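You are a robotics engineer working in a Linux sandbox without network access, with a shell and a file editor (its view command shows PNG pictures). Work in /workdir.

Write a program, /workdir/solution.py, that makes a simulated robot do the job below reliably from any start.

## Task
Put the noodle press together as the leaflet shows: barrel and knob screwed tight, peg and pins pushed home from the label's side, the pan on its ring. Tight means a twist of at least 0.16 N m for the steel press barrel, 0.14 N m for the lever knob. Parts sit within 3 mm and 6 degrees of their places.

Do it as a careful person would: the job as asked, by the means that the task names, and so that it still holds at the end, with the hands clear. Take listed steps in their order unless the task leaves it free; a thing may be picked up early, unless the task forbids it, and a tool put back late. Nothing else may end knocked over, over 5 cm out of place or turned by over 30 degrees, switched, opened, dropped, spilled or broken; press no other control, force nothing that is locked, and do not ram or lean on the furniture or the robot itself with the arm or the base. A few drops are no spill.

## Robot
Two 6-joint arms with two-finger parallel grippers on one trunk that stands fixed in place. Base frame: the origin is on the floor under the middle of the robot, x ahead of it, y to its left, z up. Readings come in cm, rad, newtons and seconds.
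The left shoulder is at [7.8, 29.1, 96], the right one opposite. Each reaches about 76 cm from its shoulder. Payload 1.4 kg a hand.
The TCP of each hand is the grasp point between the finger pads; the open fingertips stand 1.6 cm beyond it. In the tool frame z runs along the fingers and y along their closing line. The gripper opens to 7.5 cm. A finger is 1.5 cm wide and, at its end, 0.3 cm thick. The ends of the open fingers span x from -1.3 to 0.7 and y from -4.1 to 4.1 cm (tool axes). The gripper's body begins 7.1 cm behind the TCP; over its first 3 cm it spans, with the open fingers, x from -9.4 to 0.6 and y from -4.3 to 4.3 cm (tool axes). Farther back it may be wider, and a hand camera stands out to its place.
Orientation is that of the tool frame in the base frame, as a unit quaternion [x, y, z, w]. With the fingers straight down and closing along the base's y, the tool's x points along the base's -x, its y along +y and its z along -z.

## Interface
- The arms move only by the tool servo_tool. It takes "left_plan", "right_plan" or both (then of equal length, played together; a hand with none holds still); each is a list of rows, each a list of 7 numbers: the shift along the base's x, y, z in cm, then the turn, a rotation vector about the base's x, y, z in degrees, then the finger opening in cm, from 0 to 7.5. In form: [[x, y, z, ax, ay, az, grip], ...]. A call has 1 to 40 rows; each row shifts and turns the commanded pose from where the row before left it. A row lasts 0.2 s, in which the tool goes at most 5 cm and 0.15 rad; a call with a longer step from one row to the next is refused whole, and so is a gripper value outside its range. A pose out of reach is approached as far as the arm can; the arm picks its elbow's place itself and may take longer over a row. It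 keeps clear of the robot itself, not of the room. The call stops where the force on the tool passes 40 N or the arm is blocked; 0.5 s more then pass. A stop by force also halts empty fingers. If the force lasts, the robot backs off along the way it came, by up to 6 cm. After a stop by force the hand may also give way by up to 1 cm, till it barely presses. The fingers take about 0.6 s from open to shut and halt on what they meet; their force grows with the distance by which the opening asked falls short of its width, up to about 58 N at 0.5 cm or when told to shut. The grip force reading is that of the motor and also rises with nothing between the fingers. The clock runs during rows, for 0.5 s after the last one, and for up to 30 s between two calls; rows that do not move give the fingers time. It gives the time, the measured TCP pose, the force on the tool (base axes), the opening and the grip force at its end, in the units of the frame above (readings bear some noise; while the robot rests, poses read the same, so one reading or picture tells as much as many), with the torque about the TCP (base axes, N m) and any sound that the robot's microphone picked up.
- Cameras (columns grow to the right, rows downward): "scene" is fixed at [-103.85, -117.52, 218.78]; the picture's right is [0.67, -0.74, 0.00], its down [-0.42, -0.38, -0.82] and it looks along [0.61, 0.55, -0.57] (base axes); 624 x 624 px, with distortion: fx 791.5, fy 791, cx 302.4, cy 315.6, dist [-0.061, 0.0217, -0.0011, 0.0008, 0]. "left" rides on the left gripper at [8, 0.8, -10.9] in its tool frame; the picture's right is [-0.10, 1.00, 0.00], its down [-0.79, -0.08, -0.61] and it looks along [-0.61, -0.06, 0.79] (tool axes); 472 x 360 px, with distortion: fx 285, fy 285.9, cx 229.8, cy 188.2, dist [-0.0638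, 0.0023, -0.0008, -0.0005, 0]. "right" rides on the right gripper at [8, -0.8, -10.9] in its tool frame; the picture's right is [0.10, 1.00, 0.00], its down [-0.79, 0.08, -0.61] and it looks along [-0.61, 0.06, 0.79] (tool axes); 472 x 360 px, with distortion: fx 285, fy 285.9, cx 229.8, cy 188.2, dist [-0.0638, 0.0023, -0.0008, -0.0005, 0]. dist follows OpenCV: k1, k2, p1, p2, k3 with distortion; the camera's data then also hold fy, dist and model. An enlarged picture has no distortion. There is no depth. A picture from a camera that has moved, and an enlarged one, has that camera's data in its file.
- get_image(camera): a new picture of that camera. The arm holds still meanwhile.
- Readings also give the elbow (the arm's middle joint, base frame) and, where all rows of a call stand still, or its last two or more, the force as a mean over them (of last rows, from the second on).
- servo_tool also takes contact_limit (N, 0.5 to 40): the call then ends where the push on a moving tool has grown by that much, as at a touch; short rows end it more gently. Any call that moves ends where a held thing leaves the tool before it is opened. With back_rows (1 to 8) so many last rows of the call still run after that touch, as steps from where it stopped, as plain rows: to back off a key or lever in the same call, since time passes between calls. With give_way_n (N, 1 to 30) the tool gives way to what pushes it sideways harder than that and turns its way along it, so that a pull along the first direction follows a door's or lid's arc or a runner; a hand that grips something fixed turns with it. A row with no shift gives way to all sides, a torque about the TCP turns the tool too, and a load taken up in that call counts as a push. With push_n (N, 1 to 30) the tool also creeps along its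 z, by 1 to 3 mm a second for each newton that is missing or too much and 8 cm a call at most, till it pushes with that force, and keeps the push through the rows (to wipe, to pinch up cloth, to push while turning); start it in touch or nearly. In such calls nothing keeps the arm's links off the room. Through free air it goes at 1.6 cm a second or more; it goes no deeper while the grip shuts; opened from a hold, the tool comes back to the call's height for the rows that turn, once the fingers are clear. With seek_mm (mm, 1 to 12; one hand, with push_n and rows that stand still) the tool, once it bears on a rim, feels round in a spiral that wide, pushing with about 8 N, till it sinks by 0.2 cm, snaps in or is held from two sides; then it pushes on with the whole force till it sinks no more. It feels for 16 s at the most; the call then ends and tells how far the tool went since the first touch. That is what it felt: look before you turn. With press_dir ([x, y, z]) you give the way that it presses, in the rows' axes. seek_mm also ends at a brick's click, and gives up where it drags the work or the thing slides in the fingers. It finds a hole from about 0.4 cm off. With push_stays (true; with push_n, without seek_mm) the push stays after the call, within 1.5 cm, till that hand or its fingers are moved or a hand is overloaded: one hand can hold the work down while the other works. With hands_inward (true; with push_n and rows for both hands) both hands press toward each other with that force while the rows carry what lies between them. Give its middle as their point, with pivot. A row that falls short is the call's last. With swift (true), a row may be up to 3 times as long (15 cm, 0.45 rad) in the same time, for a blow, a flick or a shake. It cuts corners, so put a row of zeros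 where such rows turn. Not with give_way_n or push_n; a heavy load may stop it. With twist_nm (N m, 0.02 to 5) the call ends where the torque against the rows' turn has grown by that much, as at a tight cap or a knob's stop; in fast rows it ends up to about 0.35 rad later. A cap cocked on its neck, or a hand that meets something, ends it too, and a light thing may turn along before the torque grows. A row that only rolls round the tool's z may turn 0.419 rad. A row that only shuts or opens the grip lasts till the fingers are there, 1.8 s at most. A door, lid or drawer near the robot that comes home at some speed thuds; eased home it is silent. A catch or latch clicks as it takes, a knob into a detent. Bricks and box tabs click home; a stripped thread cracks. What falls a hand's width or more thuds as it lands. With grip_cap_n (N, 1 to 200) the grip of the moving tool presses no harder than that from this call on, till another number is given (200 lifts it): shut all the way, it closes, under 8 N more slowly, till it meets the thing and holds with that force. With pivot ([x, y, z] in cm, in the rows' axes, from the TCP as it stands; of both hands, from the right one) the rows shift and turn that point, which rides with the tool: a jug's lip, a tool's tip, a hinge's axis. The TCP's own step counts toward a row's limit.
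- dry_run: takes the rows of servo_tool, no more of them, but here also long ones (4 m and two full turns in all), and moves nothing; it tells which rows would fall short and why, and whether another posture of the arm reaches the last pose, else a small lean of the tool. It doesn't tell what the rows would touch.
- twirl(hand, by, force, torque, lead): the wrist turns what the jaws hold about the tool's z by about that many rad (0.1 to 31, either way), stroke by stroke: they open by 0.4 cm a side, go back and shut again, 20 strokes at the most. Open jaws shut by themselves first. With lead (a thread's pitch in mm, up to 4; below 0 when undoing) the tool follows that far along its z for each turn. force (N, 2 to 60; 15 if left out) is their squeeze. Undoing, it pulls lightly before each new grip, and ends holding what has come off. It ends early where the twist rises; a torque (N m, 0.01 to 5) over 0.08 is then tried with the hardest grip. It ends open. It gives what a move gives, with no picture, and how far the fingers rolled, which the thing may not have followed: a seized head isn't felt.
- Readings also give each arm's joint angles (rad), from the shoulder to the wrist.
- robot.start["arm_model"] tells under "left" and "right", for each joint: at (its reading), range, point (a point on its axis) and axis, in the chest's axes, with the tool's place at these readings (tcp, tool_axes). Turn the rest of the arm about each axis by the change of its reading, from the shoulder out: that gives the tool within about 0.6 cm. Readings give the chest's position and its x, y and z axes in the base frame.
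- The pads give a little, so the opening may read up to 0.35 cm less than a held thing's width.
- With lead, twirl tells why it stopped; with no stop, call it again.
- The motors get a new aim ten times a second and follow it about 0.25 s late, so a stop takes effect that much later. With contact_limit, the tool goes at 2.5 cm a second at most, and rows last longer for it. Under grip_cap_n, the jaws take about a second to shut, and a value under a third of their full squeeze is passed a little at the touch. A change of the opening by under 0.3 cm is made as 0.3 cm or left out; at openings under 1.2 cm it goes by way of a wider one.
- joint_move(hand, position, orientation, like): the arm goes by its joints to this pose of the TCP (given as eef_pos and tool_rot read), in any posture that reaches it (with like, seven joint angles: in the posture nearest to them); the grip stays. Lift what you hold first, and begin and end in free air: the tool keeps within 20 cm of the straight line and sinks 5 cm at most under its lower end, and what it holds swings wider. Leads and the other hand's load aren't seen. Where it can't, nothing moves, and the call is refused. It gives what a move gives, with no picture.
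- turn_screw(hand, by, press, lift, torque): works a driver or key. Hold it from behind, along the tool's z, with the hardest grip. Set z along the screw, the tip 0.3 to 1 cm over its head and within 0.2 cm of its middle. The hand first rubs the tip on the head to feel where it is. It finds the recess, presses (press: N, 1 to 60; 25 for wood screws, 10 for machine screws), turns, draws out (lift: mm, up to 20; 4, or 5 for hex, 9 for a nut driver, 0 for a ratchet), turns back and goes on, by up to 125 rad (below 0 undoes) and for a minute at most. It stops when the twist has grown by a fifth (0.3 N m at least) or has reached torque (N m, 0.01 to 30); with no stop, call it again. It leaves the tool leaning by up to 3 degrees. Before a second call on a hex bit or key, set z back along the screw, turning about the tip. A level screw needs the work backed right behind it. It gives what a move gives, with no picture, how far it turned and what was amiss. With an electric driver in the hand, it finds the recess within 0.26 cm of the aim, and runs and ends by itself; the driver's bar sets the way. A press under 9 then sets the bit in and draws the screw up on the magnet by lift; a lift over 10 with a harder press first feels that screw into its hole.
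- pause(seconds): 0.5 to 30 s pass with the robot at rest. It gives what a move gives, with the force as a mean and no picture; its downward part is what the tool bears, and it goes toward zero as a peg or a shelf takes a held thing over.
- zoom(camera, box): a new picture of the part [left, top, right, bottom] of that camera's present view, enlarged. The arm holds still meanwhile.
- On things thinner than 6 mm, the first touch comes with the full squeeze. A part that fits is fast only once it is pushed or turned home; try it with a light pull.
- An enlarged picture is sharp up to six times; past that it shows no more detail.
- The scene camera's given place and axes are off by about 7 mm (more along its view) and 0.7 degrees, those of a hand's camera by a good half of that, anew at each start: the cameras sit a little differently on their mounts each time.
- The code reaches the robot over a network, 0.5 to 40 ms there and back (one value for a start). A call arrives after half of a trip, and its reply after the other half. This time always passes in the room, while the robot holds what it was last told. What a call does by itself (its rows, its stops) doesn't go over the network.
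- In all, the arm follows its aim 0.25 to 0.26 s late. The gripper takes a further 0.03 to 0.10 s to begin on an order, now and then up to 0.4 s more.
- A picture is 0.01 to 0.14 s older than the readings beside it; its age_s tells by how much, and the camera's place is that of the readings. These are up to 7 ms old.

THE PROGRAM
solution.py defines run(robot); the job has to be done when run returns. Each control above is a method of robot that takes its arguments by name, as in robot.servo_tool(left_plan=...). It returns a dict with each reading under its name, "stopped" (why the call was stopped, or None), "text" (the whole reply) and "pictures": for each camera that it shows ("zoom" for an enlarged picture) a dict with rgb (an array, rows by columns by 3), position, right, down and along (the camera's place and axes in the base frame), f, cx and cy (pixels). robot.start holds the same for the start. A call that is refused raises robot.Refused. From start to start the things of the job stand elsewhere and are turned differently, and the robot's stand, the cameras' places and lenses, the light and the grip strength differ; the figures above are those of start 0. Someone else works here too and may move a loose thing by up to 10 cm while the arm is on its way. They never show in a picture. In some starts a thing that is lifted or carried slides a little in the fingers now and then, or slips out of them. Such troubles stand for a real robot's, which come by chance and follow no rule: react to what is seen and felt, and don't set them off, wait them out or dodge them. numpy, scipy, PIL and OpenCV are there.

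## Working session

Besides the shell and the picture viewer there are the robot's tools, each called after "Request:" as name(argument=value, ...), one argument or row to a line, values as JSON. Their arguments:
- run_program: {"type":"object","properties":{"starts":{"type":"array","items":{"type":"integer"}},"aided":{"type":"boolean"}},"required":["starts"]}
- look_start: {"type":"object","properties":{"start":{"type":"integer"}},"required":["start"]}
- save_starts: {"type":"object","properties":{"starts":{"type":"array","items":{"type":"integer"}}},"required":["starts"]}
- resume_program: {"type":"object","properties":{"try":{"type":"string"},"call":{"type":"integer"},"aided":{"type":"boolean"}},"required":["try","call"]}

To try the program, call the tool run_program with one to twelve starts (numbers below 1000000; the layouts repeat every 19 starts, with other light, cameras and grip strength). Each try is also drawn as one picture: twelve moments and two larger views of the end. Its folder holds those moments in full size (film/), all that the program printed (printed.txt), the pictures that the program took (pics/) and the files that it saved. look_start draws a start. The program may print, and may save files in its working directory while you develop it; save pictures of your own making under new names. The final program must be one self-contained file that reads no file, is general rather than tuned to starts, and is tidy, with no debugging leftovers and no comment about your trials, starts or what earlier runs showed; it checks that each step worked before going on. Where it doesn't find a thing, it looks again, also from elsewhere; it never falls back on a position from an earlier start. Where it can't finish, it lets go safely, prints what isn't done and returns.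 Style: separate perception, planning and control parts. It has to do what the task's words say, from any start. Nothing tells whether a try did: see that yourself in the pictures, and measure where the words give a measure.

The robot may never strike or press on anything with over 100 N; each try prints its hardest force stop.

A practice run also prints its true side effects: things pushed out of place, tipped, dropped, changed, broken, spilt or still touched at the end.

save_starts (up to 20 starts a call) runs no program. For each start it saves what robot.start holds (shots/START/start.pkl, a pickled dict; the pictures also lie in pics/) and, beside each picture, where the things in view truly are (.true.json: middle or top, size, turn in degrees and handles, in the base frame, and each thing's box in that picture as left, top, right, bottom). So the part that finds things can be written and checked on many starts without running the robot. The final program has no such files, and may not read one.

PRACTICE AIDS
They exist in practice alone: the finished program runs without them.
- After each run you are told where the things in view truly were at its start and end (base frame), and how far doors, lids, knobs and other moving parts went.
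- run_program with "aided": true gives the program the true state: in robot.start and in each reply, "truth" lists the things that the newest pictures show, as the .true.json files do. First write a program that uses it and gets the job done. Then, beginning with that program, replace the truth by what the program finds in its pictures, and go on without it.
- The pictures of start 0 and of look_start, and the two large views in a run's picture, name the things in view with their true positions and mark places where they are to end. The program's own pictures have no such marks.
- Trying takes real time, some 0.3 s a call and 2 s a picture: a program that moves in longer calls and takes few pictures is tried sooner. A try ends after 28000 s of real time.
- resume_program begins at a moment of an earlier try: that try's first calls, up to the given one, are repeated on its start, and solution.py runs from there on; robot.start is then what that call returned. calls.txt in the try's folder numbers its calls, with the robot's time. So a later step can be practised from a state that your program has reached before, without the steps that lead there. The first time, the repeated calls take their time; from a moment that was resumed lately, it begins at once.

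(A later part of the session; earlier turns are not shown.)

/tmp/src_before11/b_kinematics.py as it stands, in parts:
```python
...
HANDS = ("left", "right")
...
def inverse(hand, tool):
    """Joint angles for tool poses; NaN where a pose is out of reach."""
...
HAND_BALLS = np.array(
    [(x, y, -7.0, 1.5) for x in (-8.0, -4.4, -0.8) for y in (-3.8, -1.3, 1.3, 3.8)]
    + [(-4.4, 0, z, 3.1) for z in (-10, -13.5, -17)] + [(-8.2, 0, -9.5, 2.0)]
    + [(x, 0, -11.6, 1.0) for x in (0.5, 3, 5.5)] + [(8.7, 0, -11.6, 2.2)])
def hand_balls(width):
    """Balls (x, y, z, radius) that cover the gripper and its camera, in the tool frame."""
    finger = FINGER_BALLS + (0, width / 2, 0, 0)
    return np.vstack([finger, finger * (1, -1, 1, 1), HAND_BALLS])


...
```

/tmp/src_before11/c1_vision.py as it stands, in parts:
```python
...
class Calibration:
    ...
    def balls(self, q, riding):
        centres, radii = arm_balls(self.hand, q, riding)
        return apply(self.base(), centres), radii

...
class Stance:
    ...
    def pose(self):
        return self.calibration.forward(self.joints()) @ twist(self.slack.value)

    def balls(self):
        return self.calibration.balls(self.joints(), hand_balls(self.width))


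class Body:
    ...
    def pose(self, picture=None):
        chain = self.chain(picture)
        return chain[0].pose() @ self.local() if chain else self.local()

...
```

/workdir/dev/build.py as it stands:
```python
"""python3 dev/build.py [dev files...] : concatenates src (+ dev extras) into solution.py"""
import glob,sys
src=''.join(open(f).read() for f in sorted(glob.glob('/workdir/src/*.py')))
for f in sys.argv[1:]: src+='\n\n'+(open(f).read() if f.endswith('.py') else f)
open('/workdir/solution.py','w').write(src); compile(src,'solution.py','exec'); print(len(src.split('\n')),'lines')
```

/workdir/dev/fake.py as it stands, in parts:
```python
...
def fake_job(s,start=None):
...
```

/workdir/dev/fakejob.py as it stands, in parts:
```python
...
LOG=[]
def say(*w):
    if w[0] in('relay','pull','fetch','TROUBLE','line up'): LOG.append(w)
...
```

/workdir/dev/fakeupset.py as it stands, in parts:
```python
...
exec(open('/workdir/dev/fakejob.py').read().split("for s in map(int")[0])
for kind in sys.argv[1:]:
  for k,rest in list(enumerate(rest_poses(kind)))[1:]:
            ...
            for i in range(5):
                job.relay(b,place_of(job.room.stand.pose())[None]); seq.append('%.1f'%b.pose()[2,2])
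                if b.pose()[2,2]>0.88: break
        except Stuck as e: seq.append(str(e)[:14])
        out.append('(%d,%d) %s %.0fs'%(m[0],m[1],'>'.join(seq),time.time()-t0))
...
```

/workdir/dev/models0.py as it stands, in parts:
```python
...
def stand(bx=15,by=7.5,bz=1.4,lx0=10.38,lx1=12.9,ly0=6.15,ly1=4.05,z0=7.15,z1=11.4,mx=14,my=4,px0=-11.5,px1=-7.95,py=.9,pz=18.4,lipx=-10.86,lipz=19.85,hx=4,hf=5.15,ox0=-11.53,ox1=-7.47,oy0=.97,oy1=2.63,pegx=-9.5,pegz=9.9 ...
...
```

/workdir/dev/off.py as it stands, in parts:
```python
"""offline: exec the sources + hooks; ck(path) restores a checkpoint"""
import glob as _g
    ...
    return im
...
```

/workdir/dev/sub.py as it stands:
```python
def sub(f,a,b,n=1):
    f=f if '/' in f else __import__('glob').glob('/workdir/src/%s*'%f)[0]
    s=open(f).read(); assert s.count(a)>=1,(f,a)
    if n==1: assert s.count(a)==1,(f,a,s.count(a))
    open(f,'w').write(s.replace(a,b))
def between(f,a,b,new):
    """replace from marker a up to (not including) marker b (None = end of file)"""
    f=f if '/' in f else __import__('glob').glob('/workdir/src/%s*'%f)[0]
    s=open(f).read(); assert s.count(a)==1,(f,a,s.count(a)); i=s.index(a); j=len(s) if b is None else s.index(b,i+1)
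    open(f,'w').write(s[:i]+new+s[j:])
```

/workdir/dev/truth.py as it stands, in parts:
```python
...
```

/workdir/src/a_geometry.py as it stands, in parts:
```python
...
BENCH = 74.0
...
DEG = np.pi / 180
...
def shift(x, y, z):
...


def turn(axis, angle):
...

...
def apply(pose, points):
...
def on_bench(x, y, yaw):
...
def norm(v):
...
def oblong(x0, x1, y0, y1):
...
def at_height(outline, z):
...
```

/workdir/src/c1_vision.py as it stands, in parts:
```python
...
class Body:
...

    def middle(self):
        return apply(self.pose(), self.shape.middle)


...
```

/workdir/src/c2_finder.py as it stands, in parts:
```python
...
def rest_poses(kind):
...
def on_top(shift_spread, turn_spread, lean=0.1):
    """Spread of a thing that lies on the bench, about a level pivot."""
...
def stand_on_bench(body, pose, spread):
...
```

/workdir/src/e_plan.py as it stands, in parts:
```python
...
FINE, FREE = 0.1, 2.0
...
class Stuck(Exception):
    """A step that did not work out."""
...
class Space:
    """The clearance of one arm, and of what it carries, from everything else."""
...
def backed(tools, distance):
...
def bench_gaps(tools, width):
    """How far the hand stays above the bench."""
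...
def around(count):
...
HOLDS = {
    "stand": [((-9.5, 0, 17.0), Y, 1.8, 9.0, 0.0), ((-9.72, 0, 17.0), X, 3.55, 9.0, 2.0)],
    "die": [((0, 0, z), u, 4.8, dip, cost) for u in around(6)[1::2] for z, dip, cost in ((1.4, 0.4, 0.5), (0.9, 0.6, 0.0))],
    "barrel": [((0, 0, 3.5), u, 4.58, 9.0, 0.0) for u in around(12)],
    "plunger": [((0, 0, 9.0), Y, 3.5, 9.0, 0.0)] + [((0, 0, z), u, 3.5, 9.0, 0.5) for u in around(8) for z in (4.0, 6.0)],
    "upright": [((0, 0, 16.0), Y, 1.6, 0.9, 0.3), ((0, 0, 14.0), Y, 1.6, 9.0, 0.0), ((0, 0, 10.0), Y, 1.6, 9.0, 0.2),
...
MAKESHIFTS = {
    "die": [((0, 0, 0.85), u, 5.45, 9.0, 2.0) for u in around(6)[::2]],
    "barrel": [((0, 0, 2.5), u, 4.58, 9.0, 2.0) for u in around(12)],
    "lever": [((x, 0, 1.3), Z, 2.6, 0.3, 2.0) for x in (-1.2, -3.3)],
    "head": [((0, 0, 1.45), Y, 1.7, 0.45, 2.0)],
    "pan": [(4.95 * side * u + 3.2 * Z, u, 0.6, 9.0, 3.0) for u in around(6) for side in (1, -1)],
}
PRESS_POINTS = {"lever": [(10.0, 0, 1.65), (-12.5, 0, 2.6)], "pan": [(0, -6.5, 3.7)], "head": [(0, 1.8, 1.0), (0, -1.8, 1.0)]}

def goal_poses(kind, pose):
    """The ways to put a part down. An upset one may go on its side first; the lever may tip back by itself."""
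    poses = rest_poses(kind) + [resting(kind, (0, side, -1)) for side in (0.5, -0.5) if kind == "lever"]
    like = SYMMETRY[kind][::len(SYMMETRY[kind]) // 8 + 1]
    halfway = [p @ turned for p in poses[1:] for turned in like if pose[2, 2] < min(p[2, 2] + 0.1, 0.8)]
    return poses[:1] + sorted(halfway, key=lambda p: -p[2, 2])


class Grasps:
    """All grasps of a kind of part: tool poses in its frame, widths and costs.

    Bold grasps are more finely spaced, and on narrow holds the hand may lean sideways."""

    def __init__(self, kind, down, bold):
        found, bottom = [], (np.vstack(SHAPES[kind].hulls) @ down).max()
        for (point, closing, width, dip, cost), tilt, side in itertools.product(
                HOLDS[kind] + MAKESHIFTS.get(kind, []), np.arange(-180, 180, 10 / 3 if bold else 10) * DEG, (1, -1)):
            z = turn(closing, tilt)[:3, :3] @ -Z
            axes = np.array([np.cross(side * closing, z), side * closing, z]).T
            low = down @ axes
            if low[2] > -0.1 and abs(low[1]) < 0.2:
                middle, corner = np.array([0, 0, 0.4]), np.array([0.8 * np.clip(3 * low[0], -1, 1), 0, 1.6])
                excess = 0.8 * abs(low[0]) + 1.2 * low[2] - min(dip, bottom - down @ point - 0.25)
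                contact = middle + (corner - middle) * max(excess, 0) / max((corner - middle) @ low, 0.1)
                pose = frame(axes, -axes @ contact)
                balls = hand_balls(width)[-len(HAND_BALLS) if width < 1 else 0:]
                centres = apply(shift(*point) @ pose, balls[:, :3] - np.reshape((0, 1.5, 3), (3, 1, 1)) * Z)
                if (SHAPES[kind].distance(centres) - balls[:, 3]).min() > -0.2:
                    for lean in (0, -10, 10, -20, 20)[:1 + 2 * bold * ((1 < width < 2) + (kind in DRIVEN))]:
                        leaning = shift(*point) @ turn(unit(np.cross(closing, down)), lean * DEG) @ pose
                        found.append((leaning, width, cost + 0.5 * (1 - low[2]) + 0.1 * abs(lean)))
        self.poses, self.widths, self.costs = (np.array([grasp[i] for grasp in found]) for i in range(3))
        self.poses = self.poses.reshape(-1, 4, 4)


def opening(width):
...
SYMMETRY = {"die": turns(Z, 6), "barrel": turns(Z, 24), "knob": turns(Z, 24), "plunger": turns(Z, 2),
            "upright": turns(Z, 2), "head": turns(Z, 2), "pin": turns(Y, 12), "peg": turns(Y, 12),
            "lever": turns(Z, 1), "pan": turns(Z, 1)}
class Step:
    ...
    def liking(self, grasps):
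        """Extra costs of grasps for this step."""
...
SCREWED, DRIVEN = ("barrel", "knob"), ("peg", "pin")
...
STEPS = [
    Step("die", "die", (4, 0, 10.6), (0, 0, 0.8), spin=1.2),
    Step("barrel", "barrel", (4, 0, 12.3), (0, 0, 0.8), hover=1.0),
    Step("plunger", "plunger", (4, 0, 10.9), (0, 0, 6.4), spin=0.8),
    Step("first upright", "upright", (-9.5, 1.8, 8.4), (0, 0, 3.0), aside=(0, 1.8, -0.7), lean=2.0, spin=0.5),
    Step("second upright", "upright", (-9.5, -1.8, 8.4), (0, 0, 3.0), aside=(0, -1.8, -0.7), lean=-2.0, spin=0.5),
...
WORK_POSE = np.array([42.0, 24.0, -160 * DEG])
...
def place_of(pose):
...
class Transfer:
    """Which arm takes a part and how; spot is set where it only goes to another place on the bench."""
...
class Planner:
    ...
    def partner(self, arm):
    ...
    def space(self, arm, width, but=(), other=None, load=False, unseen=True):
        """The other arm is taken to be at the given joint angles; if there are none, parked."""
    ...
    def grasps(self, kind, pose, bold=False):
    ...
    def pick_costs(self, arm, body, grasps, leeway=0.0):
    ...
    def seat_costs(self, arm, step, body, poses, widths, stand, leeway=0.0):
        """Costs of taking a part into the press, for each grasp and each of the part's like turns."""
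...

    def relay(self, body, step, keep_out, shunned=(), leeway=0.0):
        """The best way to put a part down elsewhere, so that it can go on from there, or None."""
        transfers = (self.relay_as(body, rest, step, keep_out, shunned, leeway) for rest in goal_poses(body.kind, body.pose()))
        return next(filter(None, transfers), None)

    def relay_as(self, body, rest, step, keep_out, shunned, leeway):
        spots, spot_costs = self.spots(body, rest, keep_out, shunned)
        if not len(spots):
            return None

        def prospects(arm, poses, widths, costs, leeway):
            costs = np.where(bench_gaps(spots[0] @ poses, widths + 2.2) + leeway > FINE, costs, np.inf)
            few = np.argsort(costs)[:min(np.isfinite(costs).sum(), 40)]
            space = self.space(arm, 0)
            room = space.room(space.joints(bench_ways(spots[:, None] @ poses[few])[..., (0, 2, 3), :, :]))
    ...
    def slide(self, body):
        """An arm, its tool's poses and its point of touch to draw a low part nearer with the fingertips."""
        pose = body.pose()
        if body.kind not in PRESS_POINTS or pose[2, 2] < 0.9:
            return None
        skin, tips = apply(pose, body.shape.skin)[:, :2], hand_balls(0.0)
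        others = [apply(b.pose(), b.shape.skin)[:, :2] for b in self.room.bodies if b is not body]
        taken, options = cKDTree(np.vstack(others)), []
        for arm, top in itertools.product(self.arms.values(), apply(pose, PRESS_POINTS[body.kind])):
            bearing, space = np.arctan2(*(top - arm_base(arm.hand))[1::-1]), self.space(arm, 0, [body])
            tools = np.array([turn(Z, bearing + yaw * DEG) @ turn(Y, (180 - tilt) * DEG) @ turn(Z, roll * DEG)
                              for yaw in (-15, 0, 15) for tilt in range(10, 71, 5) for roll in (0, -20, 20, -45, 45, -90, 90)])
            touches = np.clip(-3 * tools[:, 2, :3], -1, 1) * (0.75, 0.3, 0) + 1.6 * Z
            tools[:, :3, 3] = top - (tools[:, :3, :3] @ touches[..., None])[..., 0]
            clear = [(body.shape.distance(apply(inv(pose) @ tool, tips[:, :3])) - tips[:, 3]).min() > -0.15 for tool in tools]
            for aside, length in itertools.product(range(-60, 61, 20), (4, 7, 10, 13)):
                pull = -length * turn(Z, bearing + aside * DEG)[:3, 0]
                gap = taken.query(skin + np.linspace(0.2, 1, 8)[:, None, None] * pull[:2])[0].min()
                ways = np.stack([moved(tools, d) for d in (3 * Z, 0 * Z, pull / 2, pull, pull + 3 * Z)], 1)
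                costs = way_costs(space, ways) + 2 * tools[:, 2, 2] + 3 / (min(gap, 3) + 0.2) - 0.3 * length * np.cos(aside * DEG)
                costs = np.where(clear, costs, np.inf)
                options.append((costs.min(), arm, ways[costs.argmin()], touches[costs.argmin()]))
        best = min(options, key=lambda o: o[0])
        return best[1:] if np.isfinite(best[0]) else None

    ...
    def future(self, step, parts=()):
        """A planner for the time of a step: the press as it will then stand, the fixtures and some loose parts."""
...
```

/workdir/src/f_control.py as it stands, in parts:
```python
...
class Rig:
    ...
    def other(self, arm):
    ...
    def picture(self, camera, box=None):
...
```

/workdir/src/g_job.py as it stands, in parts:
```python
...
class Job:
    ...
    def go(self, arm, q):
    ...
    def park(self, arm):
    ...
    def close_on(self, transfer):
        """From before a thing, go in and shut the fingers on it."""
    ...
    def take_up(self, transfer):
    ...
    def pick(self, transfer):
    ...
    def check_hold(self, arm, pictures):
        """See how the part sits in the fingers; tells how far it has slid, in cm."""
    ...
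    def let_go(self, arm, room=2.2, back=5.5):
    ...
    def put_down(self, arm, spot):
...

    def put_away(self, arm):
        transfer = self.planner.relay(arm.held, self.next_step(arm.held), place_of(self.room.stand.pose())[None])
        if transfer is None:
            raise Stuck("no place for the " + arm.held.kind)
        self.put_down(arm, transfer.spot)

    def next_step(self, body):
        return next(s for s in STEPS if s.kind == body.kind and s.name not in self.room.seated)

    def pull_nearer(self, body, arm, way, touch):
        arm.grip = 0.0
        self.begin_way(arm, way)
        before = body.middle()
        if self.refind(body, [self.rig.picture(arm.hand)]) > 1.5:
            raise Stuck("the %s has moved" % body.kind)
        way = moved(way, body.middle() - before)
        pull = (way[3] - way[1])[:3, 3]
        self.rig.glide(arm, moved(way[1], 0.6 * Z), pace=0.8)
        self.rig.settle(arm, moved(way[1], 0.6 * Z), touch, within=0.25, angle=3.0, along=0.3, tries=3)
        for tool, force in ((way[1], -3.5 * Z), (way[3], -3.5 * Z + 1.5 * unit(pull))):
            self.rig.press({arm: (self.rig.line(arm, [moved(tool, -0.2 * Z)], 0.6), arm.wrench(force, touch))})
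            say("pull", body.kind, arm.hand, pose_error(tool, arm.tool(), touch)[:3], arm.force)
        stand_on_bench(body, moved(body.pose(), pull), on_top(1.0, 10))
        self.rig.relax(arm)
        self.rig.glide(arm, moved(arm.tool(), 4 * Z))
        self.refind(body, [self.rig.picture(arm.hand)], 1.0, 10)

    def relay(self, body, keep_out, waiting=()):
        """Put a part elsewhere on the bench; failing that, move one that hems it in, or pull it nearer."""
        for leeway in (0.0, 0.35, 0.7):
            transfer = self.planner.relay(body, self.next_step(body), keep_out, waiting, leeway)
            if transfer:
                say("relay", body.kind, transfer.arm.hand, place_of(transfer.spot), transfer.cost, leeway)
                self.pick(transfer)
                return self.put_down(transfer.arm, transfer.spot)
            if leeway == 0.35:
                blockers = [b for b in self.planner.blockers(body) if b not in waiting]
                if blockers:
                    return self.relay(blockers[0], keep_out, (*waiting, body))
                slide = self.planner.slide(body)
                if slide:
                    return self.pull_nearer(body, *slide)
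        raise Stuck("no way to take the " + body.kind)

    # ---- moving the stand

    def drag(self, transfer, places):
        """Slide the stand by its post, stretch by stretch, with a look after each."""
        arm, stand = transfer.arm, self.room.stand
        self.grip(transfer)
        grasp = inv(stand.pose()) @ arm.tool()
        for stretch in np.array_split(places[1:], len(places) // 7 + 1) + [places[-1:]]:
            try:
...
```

```bash
cd /workdir && cat > /tmp/e2.py <<'E'
exec(open('/workdir/dev/sub.py').read())
sub('e_','''    "lever": [((x, 0, 1.3), Z, 2.6, 0.3, 2.0) for x in (-1.2, -3.3)],
''','''    "plunger": [((0, 0, 1.5), u, 3.5, 9.0, 2.0) for u in around(8)],
    "upright": [((0, 0, z), u, width, 9.0, 2.0) for z in (3.0, 6.5) for u, width in ((X, 4.0), (Y, 1.6))],
    "lever": [((x, 0, 1.3), Z, 2.6, 9.0, 2.0 + abs(x) / 5) for x in (1.5, -1.5, -4.5, -7.5)],
''')
sub('e_','''    "pan": [(4.95 * side''','''    "pin": [((0, 3.5, 0), X, 0.8, 9.0, 5.0)],
    "peg": [((0, 3.5, 0), X, 0.8, 9.0, 5.0)],
    "pan": [(4.95 * side''')
between('e_','def goal_poses','class Grasps','''def halfway_poses(kind, pose):
    """The ways to put an upset part down that leave it no worse off, the most upright first."""
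    like = SYMMETRY[kind][::len(SYMMETRY[kind]) // 8 + 1]
    poses = [p @ turned for p in rest_poses(kind)[1:] for turned in like if pose[2, 2] < p[2, 2] + 0.1]
    return sorted(poses, key=lambda p: -p[2, 2])


''')
between('e_','    def relay(self','        spots, spot_costs = self.spots','''    def handover(self, body, leeway):
        """Transfers by which one hand lifts an upset part and the other takes it the right way up, or None."""
        upright = shift(0, 0, BENCH) @ rest_poses(body.kind)[0]
        now, later, pairs = self.grasps(body.kind, body.pose(), leeway > 0), self.grasps(body.kind, upright), []
        takes = np.flatnonzero((bench_gaps(upright @ later.poses, later.widths + 2.2) > FINE) & (later.poses[:, 2, 2] < -0.7))
        radii = hand_balls(0)[:, 3]
        taking = np.array([apply(later.poses[k], hand_balls(opening(later.widths[k]))[:, :3]) for k in takes])
        for giver in self.arms.values():
            costs = self.pick_costs(giver, body, now, leeway)
            for i in self.random.permutation(np.flatnonzero(np.isfinite(costs)))[:60]:
                giving = apply(now.poses[i], hand_balls(now.widths[i] + 1)[:, :3])
                gaps = (norm(taking[:, :, None] - giving) - radii - radii[:, None]).min((1, 2))
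                pairs += [(costs[i] + later.costs[k] + 2 / min(gap, 3), giver, i, k) for k, gap in zip(takes, gaps) if gap > 0.7]
        for _, giver, i, k in sorted(pairs, key=lambda pair: pair[0])[:40]:
            taker, spots = self.partner(giver), np.tile(np.eye(4), (3000, 1, 1))
            spots[:, :3, :3] = Rotation.from_quat(self.random.normal(size=(len(spots), 4))).as_matrix()
            spots[:, :3, 3] = self.random.uniform((30, -20, 86), (50, 15, 108), (len(spots), 3))
            tools = {giver: spots @ now.poses[i], taker: spots @ later.poses[k]}
            q = {arm: arm.calibration.inverse(np.stack([tool, backed(tool, 5.5)], 1)) for arm, tool in tools.items()}
            room = np.min([self.space(arm, 0).room(q[arm]).min(1) for arm in q], 0)
            for n in np.argsort(-room)[:min((room > 0.2).sum(), 20)]:
                rest = self.space(taker, opening(later.widths[k]), [body])
                arms = Space(taker, [], giver.calibration.balls(q[giver][n, 0], HAND_BALLS), later.widths[k])
                if min(rest.gaps(q[taker][n]).min(), arms.gaps(q[taker][n]).min() + 2,
                       self.space(giver, now.widths[i], [body]).gaps(q[giver][n]).min()) > 2.5:
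                    return (Transfer(body, giver, now.poses[i], now.widths[i], 0.0, spots[n]),
                            Transfer(body, taker, later.poses[k], later.widths[k], 0.0))
        return None

    def relay(self, body, rest, step, keep_out, shunned=(), leeway=0.0):
        """The best way to put a part down elsewhere, lying in a given way, so that it can go on from there, or None."""
''')
sub('e_','''        if body.kind not in PRESS_POINTS or pose[2, 2] < 0.9:
            return None
        skin, tips = apply(pose, body.shape.skin)[:, :2], hand_balls(0.0)
''','''        skin, tips = apply(pose, body.shape.skin), hand_balls(0.0)
        tops = apply(pose, np.reshape(PRESS_POINTS.get(body.kind, []), (-1, 3)))
        if body.is_upset():
            tops = np.unique([hold[0] for hold in HOLDS[body.kind] + MAKESHIFTS.get(body.kind, [])], axis=0)
            tops = at_height(apply(pose, tops)[:, :2], skin[:, 2].max())
''')
sub('e_','itertools.product(self.arms.values(), apply(pose, PRESS_POINTS[body.kind])):','itertools.product(self.arms.values(), tops):')
sub('e_','gap = taken.query(skin + np.linspace','gap = taken.query(skin[:, :2] + np.linspace')
sub('e_','''        best = min(options, key=lambda o: o[0])
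        return best[1:] if''','''        best = min(options, key=lambda o: o[0], default=[np.inf])
        return best[1:] if''')
sub('c1','''    def middle(self):''','''    def is_upset(self):
        return self.pose()[2, 2] < 0.88

    def middle(self):''')
between('g_','    def put_away','    def next_step','''    def put_away(self, arm):
        body = arm.held
        for rest in rest_poses(body.kind):
            transfer = self.planner.relay(body, rest, self.next_step(body), place_of(self.room.stand.pose())[None])
            if transfer:
                return self.put_down(arm, transfer.spot)
        raise Stuck("no place for the " + body.kind)

    def hand_over(self, give, take):
        """Right an upset part by passing it from one hand to the other."""
        giver, taker, body = give.arm, take.arm, give.body
        self.pick(give)
        self.park(taker)
        self.go(giver, giver.calibration.inverse(give.spot @ give.grasp))
        self.check_hold(giver, [self.rig.picture(giver.hand)])
        taker.grip = opening(take.width)
        self.go(taker, taker.calibration.inverse(backed(body.pose() @ take.grasp, 5.5)))
        if self.check_hold(giver, [self.rig.picture(hand) for hand in HANDS]) < 1.2:
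            self.close_on(take)
            self.take_up(take)
            self.let_go(giver, 1.2)
        holder = body.carrier
        self.park(self.rig.other(holder))
        self.put_away(holder)

''')
between('g_','    def relay(self','    # ---- moving the stand','''    def relay(self, body, keep_out, waiting=()):
        """Put a part elsewhere on the bench, upright if it can be; else move one that hems it in, or pull it nearer."""
        rests = rest_poses(body.kind)[:1] + body.is_upset() * halfway_poses(body.kind, body.pose())
        for leeway in (0.0, 0.35, 0.7):
            for rest in rests:
                transfer = self.planner.relay(body, rest, self.next_step(body), keep_out, waiting, leeway)
                if transfer:
                    say("relay", body.kind, transfer.arm.hand, place_of(transfer.spot), transfer.cost, leeway)
                    self.pick(transfer)
                    return self.put_down(transfer.arm, transfer.spot)
                transfers = rest is rests[0] and body.is_upset() and self.planner.handover(body, leeway)
                if transfers:
                    say("handover", body.kind, transfers[0].arm.hand, transfers[0].spot[:3, 3], [t.grasp[:3, 2:].T.ravel() for t in transfers])
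                    return self.hand_over(*transfers)
            if leeway == 0.35:
                blockers = [b for b in self.planner.blockers(body) if b not in waiting]
                if blockers:
                    return self.relay(blockers[0], keep_out, (*waiting, body))
                slide = self.planner.slide(body)
                if slide:
                    return self.pull_nearer(body, *slide)
        raise Stuck("no way to take the " + body.kind)

''')
sub('dev/fakeupset.py',"seq.append('%.1f'%b.pose()[2,2])","seq.append('H'*any('handover' in str(l) for l in LOG)+'P'*any('pull' in str(l) for l in LOG)+'%.1f'%b.pose()[2,2]); LOG.clear()")
E
python3 /tmp/e2.py && python3 dev/build.py dev/hooks.py dev/exp1.py && cat dev/fakejob.py | head -40; (timeout 500 python3 dev/fakeupset.py lever die knob pin head > /tmp/u1.txt 2>&1 &  timeout 500 python3 dev/fakeupset.py upright barrel pan plunger > /tmp/u2.txt 2>&1; wait; cat /tmp/u1.txt /tmp/u2.txt | cut -c1-200)
```

```text
3070 lines
import sys,time
exec(open('/workdir/dev/off.py').read()); exec(open('/workdir/dev/fake.py').read())
LOG=[]
def say(*w):
    if w[0] in('relay','pull','fetch','TROUBLE','line up'): LOG.append(w)
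def fit_held(p,b,bs): return .9
Room.check=lambda s,p:None
def checkpoint(*a): pass
Job.screw=lambda s,arm,step:s.rig.glide(arm,s.way(arm,step)[0][-1]) or True
def _in(s,arm,step,firm=0):
    if step.kind in DRIVEN: s.back_up(arm,step)
    s.rig.glide(arm,s.way(arm,step)[0][-1])
    if step.kind in DRIVEN: o=s.rig.other(arm); s.rig.glide(o,moved(o.tool(),4*s.room.stand.pose()[:3,:3]@step.inward))
    return True
Job.push_in=Job.drive=_in
class Pic:
    def __init__(s): pass
for s in map(int,sys.argv[1:]):
    robot,job=fake_job(s%19); LOG.clear(); t0=time.time(); rng=np.random.default_rng(s)
    for a in job.arms.values(): a.calibration.offsets.value=rng.normal(size=6).clip(-2,2)*np.array([.6,.6,.7,2.1,1.5,1.8])*DEG
    job.rig.note(robot.reply())
    try:
        for step in STEPS:
            job.persist(job.install,step,tries=3)
            if os.environ.get('MEND'): job.persist(job.install,step,tries=3)
        job.stand_back()
        res='OK'
    except Exception as e: res='FAIL %s %r'%(step.name,e)+('' if isinstance(e,Stuck) else traceback.format_exc())
    if res!='OK':
        job.rig.robot=None; del job.rig.picture,job.close_on,job.let_go; job.planner.known_grasps={}; _P(open('/tmp/fail_%d.pkl'%s,'wb')).dump((0,job))
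    print(s,res,'%.0fs'%(time.time()-t0),'calls',robot.calls,'sim %.0f'%robot.time,' '.join('%s%s%s'%(w[1][:4],'!' if w[-1] else '','?' if w[-2]>25 else '') if w[0]=='relay' else 'PULL-'+w[1] if w[0]=='pull' else '[%s]'%w[1] if w[0]=='TROUBLE' else '|' if w[0]=='fetch' else '' for w in LOG).replace('  ',' '),flush=True)
Traceback (most recent call last):
  File "/workdir/dev/fakeupset.py", line 16, in <module>
    job.relay(b,place_of(job.room.stand.pose())[None]); seq.append('H'*any('handover' in str(l) for l in LOG)+'P'*any('pull' in str(l) for l in LOG)+'%.1f'%b.pose()[2,2]); LOG.clear()
    ~~~~~~~~~^^^^^^^^^^^^^^^^^^^^^^^^^^^^^^^^^^^^^^^^^
  File "/workdir/src/g_job.py", line 273, in relay
    rests = rest_poses(body.kind)[:1] + body.is_upset() * halfway_poses(body.kind, body.pose())
                                        ~~~~~~~~~~~~~~~~^~~~~~~~~~~~~~~~~~~~~~~~~~~~~~~~~~~~~~~
TypeError: can't multiply sequence by non-int of type 'numpy.bool'
Traceback (most recent call last):
  File "/workdir/dev/fakeupset.py", line 16, in <module>
    job.relay(b,place_of(job.room.stand.pose())[None]); seq.append('H'*any('handover' in str(l) for l in LOG)+'P'*any('pull' in str(l) for l in LOG)+'%.1f'%b.pose()[2,2]); LOG.clear()
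    ~~~~~~~~~^^^^^^^^^^^^^^^^^^^^^^^^^^^^^^^^^^^^^^^^^
  File "/workdir/src/g_job.py", line 273, in relay
    rests = rest_poses(body.kind)[:1] + body.is_upset() * halfway_poses(body.kind, body.pose())
                                        ~~~~~~~~~~~~~~~~^~~~~~~~~~~~~~~~~~~~~~~~~~~~~~~~~~~~~~~
TypeError: can't multiply sequence by non-int of type 'numpy.bool'
```

```bash
cd /workdir && python3 - <<'E'
exec(open('/workdir/dev/sub.py').read())
sub('g_','rest_poses(body.kind)[:1] + body.is_upset() * halfway_poses(body.kind, body.pose())','rest_poses(body.kind)[:1] + halfway_poses(body.kind, body.pose())')
sub('dev/fakejob.py',"if w[0] in('relay',","if w[0] in('relay','handover',")
E
(timeout 500 python3 dev/fakeupset.py lever die knob pin head > /tmp/u1.txt 2>&1 &  timeout 500 python3 dev/fakeupset.py upright barrel pan plunger > /tmp/u2.txt 2>&1; wait; cat /tmp/u1.txt /tmp/u2.txt | cut -c1-200)
```

```text
upright [0. 1. 0.] (69,3) P0.0>P0.0>H1.0 24s | (69,16) P0.0>P0.0>H1.0 31s | (34,-25) H1.0 1s | (48,2) H1.0 3s
upright [1. 0. 0.] (69,3) P0.0>P0.0>1.0 29s | (69,16) P0.0>1.0 16s | (34,-25) 1.0 1s | (48,2) H1.0 1s
barrel [0. 0. 1.] (38,50) H1.0 8s | (66,55) H1.0 3s | (32,33) H1.0 7s | (32,55) H1.0 8s
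barrel [1.  0.  0.1] (38,50) H1.0 3s | (66,55) H1.0 2s | (32,33) -0.1>1.0 3s | (32,55) H1.0 4s
pan [0. 0. 1.] (48,65) H1.0 4s | (54,71) H1.0 2s | (60,56) H1.0 3s | (49,53) H1.0 5s
plunger [1. 0. 0.] (68,19) P0.0>P0.0>no way to take 36s | (41,37) 1.0 1s | (22,40) H1.0 2s | (68,52) P0.0>H1.0 9s
plunger [0. 1. 0.] (68,19) P0.0>P0.0>P0.0>no way to take 46s | (41,37) 1.0 2s | (22,40) H1.0 2s | (68,52) 0.0>0.0>0.0>0.0>1.0 7s
plunger [1. 1. 0.] (68,19) P0.0>no way to take 23s | (41,37) H1.0 2s | (22,40) 0.0>1.0 3s | (68,52) 0.0>0.0>0.0>0.0>H1.0 8s
plunger [ 1. -1.  0.] (68,19) no way to take 12s | (41,37) 1.0 1s | (22,40) H1.0 1s | (68,52) 0.0>0.0>0.0>0.0>H1.0 6s
plunger [0. 0. 1.] (68,19) H1.0 1s | (41,37) H1.0 2s | (22,40) 0.0>1.0 3s | (68,52) H1.0 2s
```

```bash
cd /workdir && (timeout -s INT 100 python3 dev/fakeupset.py lever 2>&1 | tail -14 | cut -c1-160 > /tmp/u1.txt &  timeout 400 python3 dev/fakeupset.py die knob pin head > /tmp/u2.txt 2>&1; wait; cat /tmp/u1.txt /tmp/u2.txt | cut -c1-200)
```

```text
           ~~~~~~~~~~^^^^^^^^^^^^^^^^
  File "/workdir/src/e_plan.py", line 43, in gaps
    gaps = [self._gaps(flat[i:i + 400], bench) for i in range(0, len(flat), 400)]
            ~~~~~~~~~~^^^^^^^^^^^^^^^^^^^^^^^^
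  File "/workdir/src/e_plan.py", line 57, in _gaps
    found = shape.distance(apply(back, centres[near])) - radii[np.nonzero(near)[1]] - pad
            ~~~~~~~~~~~~~~^^^^^^^^^^^^^^^^^^^^^^^^^^^^
  File "/workdir/src/a_geometry.py", line 198, in distance
    return np.min([(points @ p[:, :3].T + p[:, 3]).max(-1) for p in self.planes], axis=0)
                   ~~~~~~~~~~~~~~~~~~~~~~~~~~~~~~~~~~~^^^^
    def _amax(a, axis=None, out=None, keepdims=False,
    
KeyboardInterrupt
die [0. 0. 1.] (36,18) H1.0 4s | (58,52) H1.0 2s | (30,12) H1.0 4s | (32,48) H1.0 4s
die [0. 1. 0.] (36,18) 0.0>0.0>0.0>0.0>0.0 2s | (58,52) P0.0>0.0>H1.0 13s | (30,12) 0.0>0.0>0.0>0.0>0.0 3s | (32,48) out of the rig 1s
knob [1. 0. 0.] (40,-13) H1.0 2s | (34,20) H1.0 2s | (56,-6) 0.4>1.0 2s | (38,-29) 0.4>1.0 2s
knob [ 1.   0.  -0.4] (40,-13) 1.0 1s | (34,20) H1.0 2s | (56,-6) 0.4>1.0 2s | (38,-29) 1.0 1s
knob [0.8 0.  1. ] (40,-13) H1.0 2s | (34,20) H1.0 2s | (56,-6) -0.8>H1.0 3s | (38,-29) H1.0 2s
knob [0. 0. 1.] (40,-13) H1.0 4s | (34,20) H1.0 4s | (56,-6) -0.8>H1.0 5s | (38,-29) H1.0 4s
pin [-0. -1. -0.] (39,0) H1.0 1s | (33,-14) H1.0 1s | (22,6) H1.0 3s | (46,-18) H1.0 1s
head [1. 0. 0.] (54,-10) P0.0>P0.0>P0.0>P0.0>P0.0 76s | (53,-12) P0.0>P0.0>P0.0>P0.0>P0.0 54s | (58,-15) P0.0>P0.0>P0.0>P0.0>P0.0 85s | (75,-16) P0.0>P0.0>P0.0>P0.0>P0.0 37s
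head [0. 1. 0.] (54,-10) H1.0 1s | (53,-12) H1.0 1s | (58,-15) P0.0>H1.0 13s | (75,-16) 0.0>0.0>H1.0 2s
```

```bash
cd /workdir && python3 - <<'E'
exec(open('/workdir/dev/sub.py').read())
sub('e_','z = turn(closing, tilt)[:3, :3] @ -Z','z = turn(closing, tilt)[:3, :3] @ (Y if closing[2] else -Z)')
sub('e_','''    "head": [((0, 0, 1.45), Y, 1.7, 0.45, 2.0)],''','''    "head": [((0, 0, 1.45), Y, 1.7, 0.45, 2.0)] + [((x, y, 0.9), Z, 1.8, 9.0, 2.0) for x, y in oblong(-1.2, 1.2, -3.1, 3.1)],''')
sub('e_','''    "die": [((0, 0, 0.85), u, 5.45, 9.0, 2.0) for u in around(6)[::2]],''','''    "die": ([((0, 0, 0.85), u, 5.45, 9.0, 2.0) for u in around(6)[::2]]
            + [(1.9 * side * u + 1.25 * Z, Z, 2.5, 9.0, 2.0) for u in around(6) for side in (1, -1)]),''')
E
cat > /tmp/h1.py <<'E'
src=open('/workdir/dev/fakeupset.py').read()
exec(src.split('for kind in sys.argv')[0])
robot,job=fake_job(5)
b=next(b for b in job.room.bodies if b.kind=='plunger')
import inspect
code=open('/workdir/src/e_plan.py').read(); i=code.index('    def handover'); j=code.index('    def relay(self')
import textwrap
c=textwrap.dedent(code[i:j]).replace("        for n in np.argsort(-room)","        print(giver.hand,len(pairs),now.poses[i][:3,2].round(1),later.poses[k][:3,2].round(1),(room>0.2).sum())\n        for n in np.argsort(-room)").replace("            if min(rest.gaps","            if n==room.argmax(): print('   ',rest.gaps(q[taker][n]).min(), arms.gaps(q[taker][n]).min(),self.space(giver, now.widths[i], [body]).gaps(q[giver][n]).min())\n            if min(rest.gaps")
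exec(c)
for yaw in (0,1,2):
  stand_on_bench(b,on_bench(60,55,yaw)@rest_poses('plunger')[2],on_top(.3,3))
  print(handover(job.planner,b,0.0))
E
python3 /tmp/h1.py | head -50
```

```text
None
None
None
```

```bash
cd /workdir && cat >> /tmp/h1.py <<'E'
for xy in ((60,55),(45,55),(35,-20)):
 for yaw in (0,1,2):
  stand_on_bench(b,on_bench(*xy,yaw)@rest_poses('plunger')[2],on_top(.3,3))
  g=job.planner.grasps('plunger',b.pose())
  print(xy,[np.isfinite(job.planner.pick_costs(a,b,g)).sum() for a in job.arms.values()],handover(job.planner,b,0.0) is not None)
E
python3 /tmp/h1.py | head -50
```

```text
None
None
None
(60, 55) [np.int64(0), np.int64(0)] False
(60, 55) [np.int64(0), np.int64(0)] False
(60, 55) [np.int64(0), np.int64(0)] False
(45, 55) [np.int64(0), np.int64(0)] False
left 160 [ 0.   1.  -0.2] [ 0.3  0.  -0.9] 19
    4.0 2.660326677769456 2.3448721142404523
(45, 55) [np.int64(12), np.int64(0)] True
(45, 55) [np.int64(0), np.int64(0)] False
right 225 [0.  1.  0.2] [ 0.  0. -1.] 10
    4.0 4.0 4.0
(35, -20) [np.int64(0), np.int64(3)] True
right 309 [ 0.   1.  -0.2] [ 0.3  0.  -0.9] 5
    -3.9848459268981182 -0.3751962437824673 4.0
(35, -20) [np.int64(2), np.int64(18)] True
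right 585 [ 0.  1. -0.] [ 0.  0. -1.] 20
    4.0 4.0 4.0
(35, -20) [np.int64(0), np.int64(12)] True
```

```bash
cd /workdir && python3 - <<'E'
exec(open('/workdir/dev/sub.py').read())
sub('e_','np.tile(np.eye(4), (3000, 1, 1))','np.tile(np.eye(4), (12000, 1, 1))')
sub('dev/fakeupset.py','seq.append(str(e)[:14])','seq.append(str(e)[:14]+"@"+traceback.extract_tb(e.__traceback__)[min(2,len(traceback.extract_tb(e.__traceback__))-1)].name)')
E
(timeout 400 python3 dev/fakeupset.py lever 2>&1 | tail -14 | cut -c1-200 > /tmp/u1.txt &  timeout 400 python3 dev/fakeupset.py die head > /tmp/u2.txt 2>&1; wait; cat /tmp/u1.txt /tmp/u2.txt | cut -c1-200)
```

```text
lever [0. 1. 0.] (43,26) H1.0 3s | (36,55) H1.0 2s | (38,52) no place for t@hand_over 1s | (36,17) H1.0 2s
lever [-0. -1. -0.] (43,26) H1.0 2s | (36,55) H1.0 1s | (38,52) H1.0 1s | (36,17) H1.0 2s
lever [0.1 0.  1. ] (43,26) H1.0 2s | (36,55) H1.0 1s | (38,52) H1.0 2s | (36,17) H1.0 2s
lever [-0.  0.  1.] (43,26) H1.0 2s | (36,55) H1.0 2s | (38,52) H1.0 2s | (36,17) H1.0 2s
die [0. 0. 1.] (36,18) H1.0 3s | (58,52) H1.0 2s | (30,12) H1.0 2s | (32,48) H1.0 3s
die [0. 1. 0.] (36,18) H1.0 3s | (58,52) H1.0 2s | (30,12) H1.0 2s | (32,48) H1.0 2s
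head [1. 0. 0.] (54,-10) H1.0 1s | (53,-12) H1.0 1s | (58,-15) H1.0 2s | (75,-16) H1.0 1s
head [0. 1. 0.] (54,-10) H1.0 1s | (53,-12) H1.0 1s | (58,-15) H1.0 1s | (75,-16) 0.0>H1.0 1s
```

```bash
cd /workdir && cat > /tmp/h2.py <<'E'
src=open('/workdir/dev/fakeupset.py').read()
exec(src.split('for kind in sys.argv')[0])
robot,job=fake_job(5)
job.planner.stand_is_placed=lambda:True
job.room.bodies=[job.room.stand]
for d in [(0,0,0),(0,-2,-9),(0,0,-20),(0,0,10),(0,0,20),(4,0,0),(-4,0,0),(0,5,0),(0,-5,0)]:
    stand_on_bench(job.room.stand,on_bench(*(WORK_POSE+np.array(d)*(1,1,DEG))),on_top(.3,3))
    out=[]
    for step in STEPS[4:]:
        r=[]
        for bold,lee in ((False,0),(True,.5)):
            g=job.planner.grasps(step.kind,np.eye(4),bold); few=np.flatnonzero(np.isfinite(g.costs+step.liking(g))&(bench_gaps(shift(0,0,BENCH+(step.kind in DRIVEN)*1.6)@g.poses,g.widths+2.2)>FINE-lee))
            r.append('/'.join(str(np.isfinite(job.planner.future(step).seat_costs(a,step,None,g.poses[few],g.widths[few],job.room.stand.pose(),lee).min(1)).sum()) for a in job.arms.values()))
        out.append('%s %s,%s'%(step.name[:4],*r))
    print(d,' | '.join(out),flush=True)
E
timeout 500 python3 /tmp/h2.py; sed -n 51,95p dev/hooks.py
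```

```text
(0, 0, 0) seco 44/0,256/0 | peg 7/0,96/0 | leve 10/0,117/0 | pivo 7/0,134/0 | fork 9/0,191/2 | head 16/0,64/0 | knob 24/0,24/0 | pan 10/0,114/0
(0, -2, -9) seco 34/0,230/0 | peg 7/0,97/0 | leve 10/0,116/0 | pivo 7/0,134/0 | fork 11/0,209/0 | head 2/0,20/0 | knob 24/0,24/0 | pan 8/0,102/0
(0, 0, -20) seco 8/0,118/0 | peg 7/0,82/0 | leve 11/0,118/0 | pivo 6/0,118/0 | fork 13/0,210/0 | head 0/0,0/0 | knob 24/0,24/0 | pan 5/0,64/0
(0, 0, 10) seco 48/0,274/0 | peg 5/0,96/0 | leve 11/1,119/2 | pivo 7/0,117/0 | fork 6/0,156/22 | head 30/0,98/0 | knob 24/0,24/0 | pan 12/0,135/0
(0, 0, 20) seco 30/0,252/0 | peg 4/0,85/0 | leve 12/1,121/4 | pivo 5/0,97/0 | fork 3/0,110/43 | head 20/0,72/0 | knob 24/0,24/0 | pan 0/0,13/0
(4, 0, 0) seco 36/0,218/0 | peg 7/0,96/0 | leve 9/0,105/0 | pivo 7/0,133/0 | fork 9/0,189/0 | head 0/0,18/0 | knob 24/0,24/0 | pan 11/0,129/0
(-4, 0, 0) seco 48/0,286/0 | peg 7/0,99/0 | leve 11/0,121/1 | pivo 7/0,133/0 | fork 9/0,192/7 | head 30/0,108/0 | knob 24/0,24/0 | pan 8/0,96/0
(0, 5, 0) seco 32/0,214/0 | peg 7/0,94/0 | leve 11/0,118/0 | pivo 7/0,134/0 | fork 13/0,211/0 | head 0/0,16/0 | knob 24/0,24/0 | pan 7/0,93/0
(0, -5, 0) seco 48/0,262/0 | peg 5/0,98/0 | leve 9/1,112/4 | pivo 7/0,121/0 | fork 6/1,163/37 | head 24/0,84/0 | knob 24/0,24/0 | pan 13/0,136/0
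def checkpoint(job,name):
    job.planner.known_grasps={}
    with open('ck_%s.pkl'%name.replace(' ','_'),'wb') as f: _P(f).dump((DEV['calls'],job))
    say('CHECKPOINT',name,'real %.0f s'%(time.time()-DEV['t0']))
def restore(robot,path):
    class U(pickle.Unpickler):
        def persistent_load(s,p): return robot if p=='robot' else globals()[p[6:]] if p[0]=='c' else SHAPES[p[6:]]
    DEV['calls'],job=U(open(path,'rb')).load(); return job
def snap(job,name,cams=('left','right')):
    ims=[job.rig.picture(c) for c in cams]
    cv2.imwrite('snap_%04d_%s.jpg'%(DEV['calls'],name.replace(' ','_')),np.hstack([p.rgb for p in ims])[...,::-1],[1,92])
def in_stand(job,v): return job.room.stand.pose()[:3,:3].T@v
def log_push(job,arm,goal,inward,depths,tip=np.zeros(3)):
    for d in depths:
        job.rig.glide(arm,moved(goal,d*inward),pace=0.4,free=False)
        e=pose_error(goal,arm.tool(),tip); say('aim %+.1f'%d,'at',in_stand(job,e[:3]),'deg',in_stand(job,e[3:])/DEG,'F',in_stand(job,arm.force),'w',arm.width)

_play=Rig.play
def _logged(s,aims,*a,**k):
    pre={m:(m.aim.copy(),m.read.copy(),m.bias.copy(),m.friction.copy()) for m in aims}
    try: return _play(s,aims,*a,**k)
    finally:
        with open('moves.pkl','ab') as f:
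            for m,(a0,r0,b,fr) in pre.items(): pickle.dump(dict(call=DEV['calls'],hand=m.hand,who=[x.name for x in traceback.extract_stack()[-5:-1]],aim0=a0,read0=r0,aims=np.array(aims[m]),read=m.read.copy(),bias=b,friction=fr,pressing=m.pressing.copy(),held=m.held and m.held.kind,force=m.force,torque=m.torque,width=m.width),f)
Rig.play=_logged

def auto_restore(robot):
    """the newest checkpoint whose arms stand as robot.start has them"""
    for f in sorted(glob.glob('/workdir/runs/*/ck_*.pkl'),reverse=True):
        if f.split('/')[3]<'017': break
        try: job=restore(robot,f)
        except Exception: continue
        if all(norm(job.arms[h].tool_read[:3,3]-robot.start[h+'_eef_pos'])<0.06 for h in HANDS): say('resumed',f); DEV['last']=robot.start; return job
    raise RuntimeError('no checkpoint')

def truth_log(job,kinds,cam='scene'):
    job.rig.robot.get_image(camera=cam); T=DEV['last'].get('truth') or []
    T=T['things'] if isinstance(T,dict) else T
    st=[t for t in T if KIND.get(t['name'])=='stand']
    if not st: return say('truth: no stand',[t['name'] for t in T])
    S=true_pose(st[0]); out=[]
    for t in T:
        if KIND.get(t['name']) in kinds:
            P=inv(S)@true_pose(t)
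            if norm(P[:2,3])<25: out+=[KIND[t['name']],P[:3,3],'yaw %.0f tilt %s'%(yaw_of(P)/DEG,t.get('tilt'))]
```

```bash
cd /workdir && cat > dev/qual.py <<'E'
import re,glob,sys,collections,numpy as np
Q=collections.defaultdict(list)
for d in glob.glob('/workdir/runs/%s_start*'%sys.argv[1]):
    last=None
    for l in open(d+'/log.txt'):
        w=l.split()
        if len(w)>3 and w[1] in('refind','hold','SLID'):
            k=(w[1][:1].replace('S','h'),w[2])
            if last==(w[0],k): Q[k][-1]=max(Q[k][-1],float(w[3]))
            else: Q[k].append(float(w[3]))
            last=(w[0],k)
for k in sorted(Q): v=np.sort(Q[k]); print(k,len(v),v[:5].round(2),'med %.2f'%np.median(v))
E
python3 dev/qual.py 035
```

```text
('h', 'barrel') 16 [0.57 0.59 0.59 0.62 0.62] med 0.66
('h', 'die') 19 [0.49 0.52 0.55 0.56 0.56] med 0.59
('h', 'head') 55 [0.48 0.6  0.61 0.61 0.65] med 0.72
('h', 'knob') 22 [0.3  0.39 0.41 0.42 0.46] med 0.55
('h', 'lever') 23 [0.41 0.58 0.69 0.69 0.7 ] med 0.76
('h', 'pan') 14 [0.42 0.46 0.54 0.55 0.56] med 0.62
('h', 'peg') 19 [0.52 0.56 0.58 0.66 0.71] med 0.75
('h', 'pin') 37 [0.42 0.47 0.5  0.57 0.59] med 0.67
('h', 'plunger') 12 [0.51 0.61 0.66 0.66 0.66] med 0.66
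('h', 'upright') 40 [0.58 0.59 0.62 0.63 0.67] med 0.74
('r', 'barrel') 20 [0.63 0.63 0.64 0.66 0.66] med 0.69
('r', 'die') 24 [0.58 0.6  0.61 0.62 0.63] med 0.68
('r', 'head') 108 [0.65 0.65 0.66 0.67 0.67] med 0.74
('r', 'knob') 32 [0.   0.45 0.51 0.61 0.61] med 0.66
('r', 'lever') 34 [0.6  0.77 0.77 0.78 0.78] med 0.80
('r', 'pan') 18 [0.48 0.49 0.55 0.56 0.59] med 0.71
('r', 'peg') 27 [0.63 0.64 0.66 0.66 0.66] med 0.73
('r', 'pin') 57 [0.   0.53 0.54 0.54 0.54] med 0.61
('r', 'plunger') 13 [0.65 0.65 0.66 0.67 0.67] med 0.68
('r', 'stand') 46 [0.32 0.63 0.63 0.64 0.64] med 0.72
('r', 'upright') 56 [0.51 0.57 0.63 0.64 0.64] med 0.79
```

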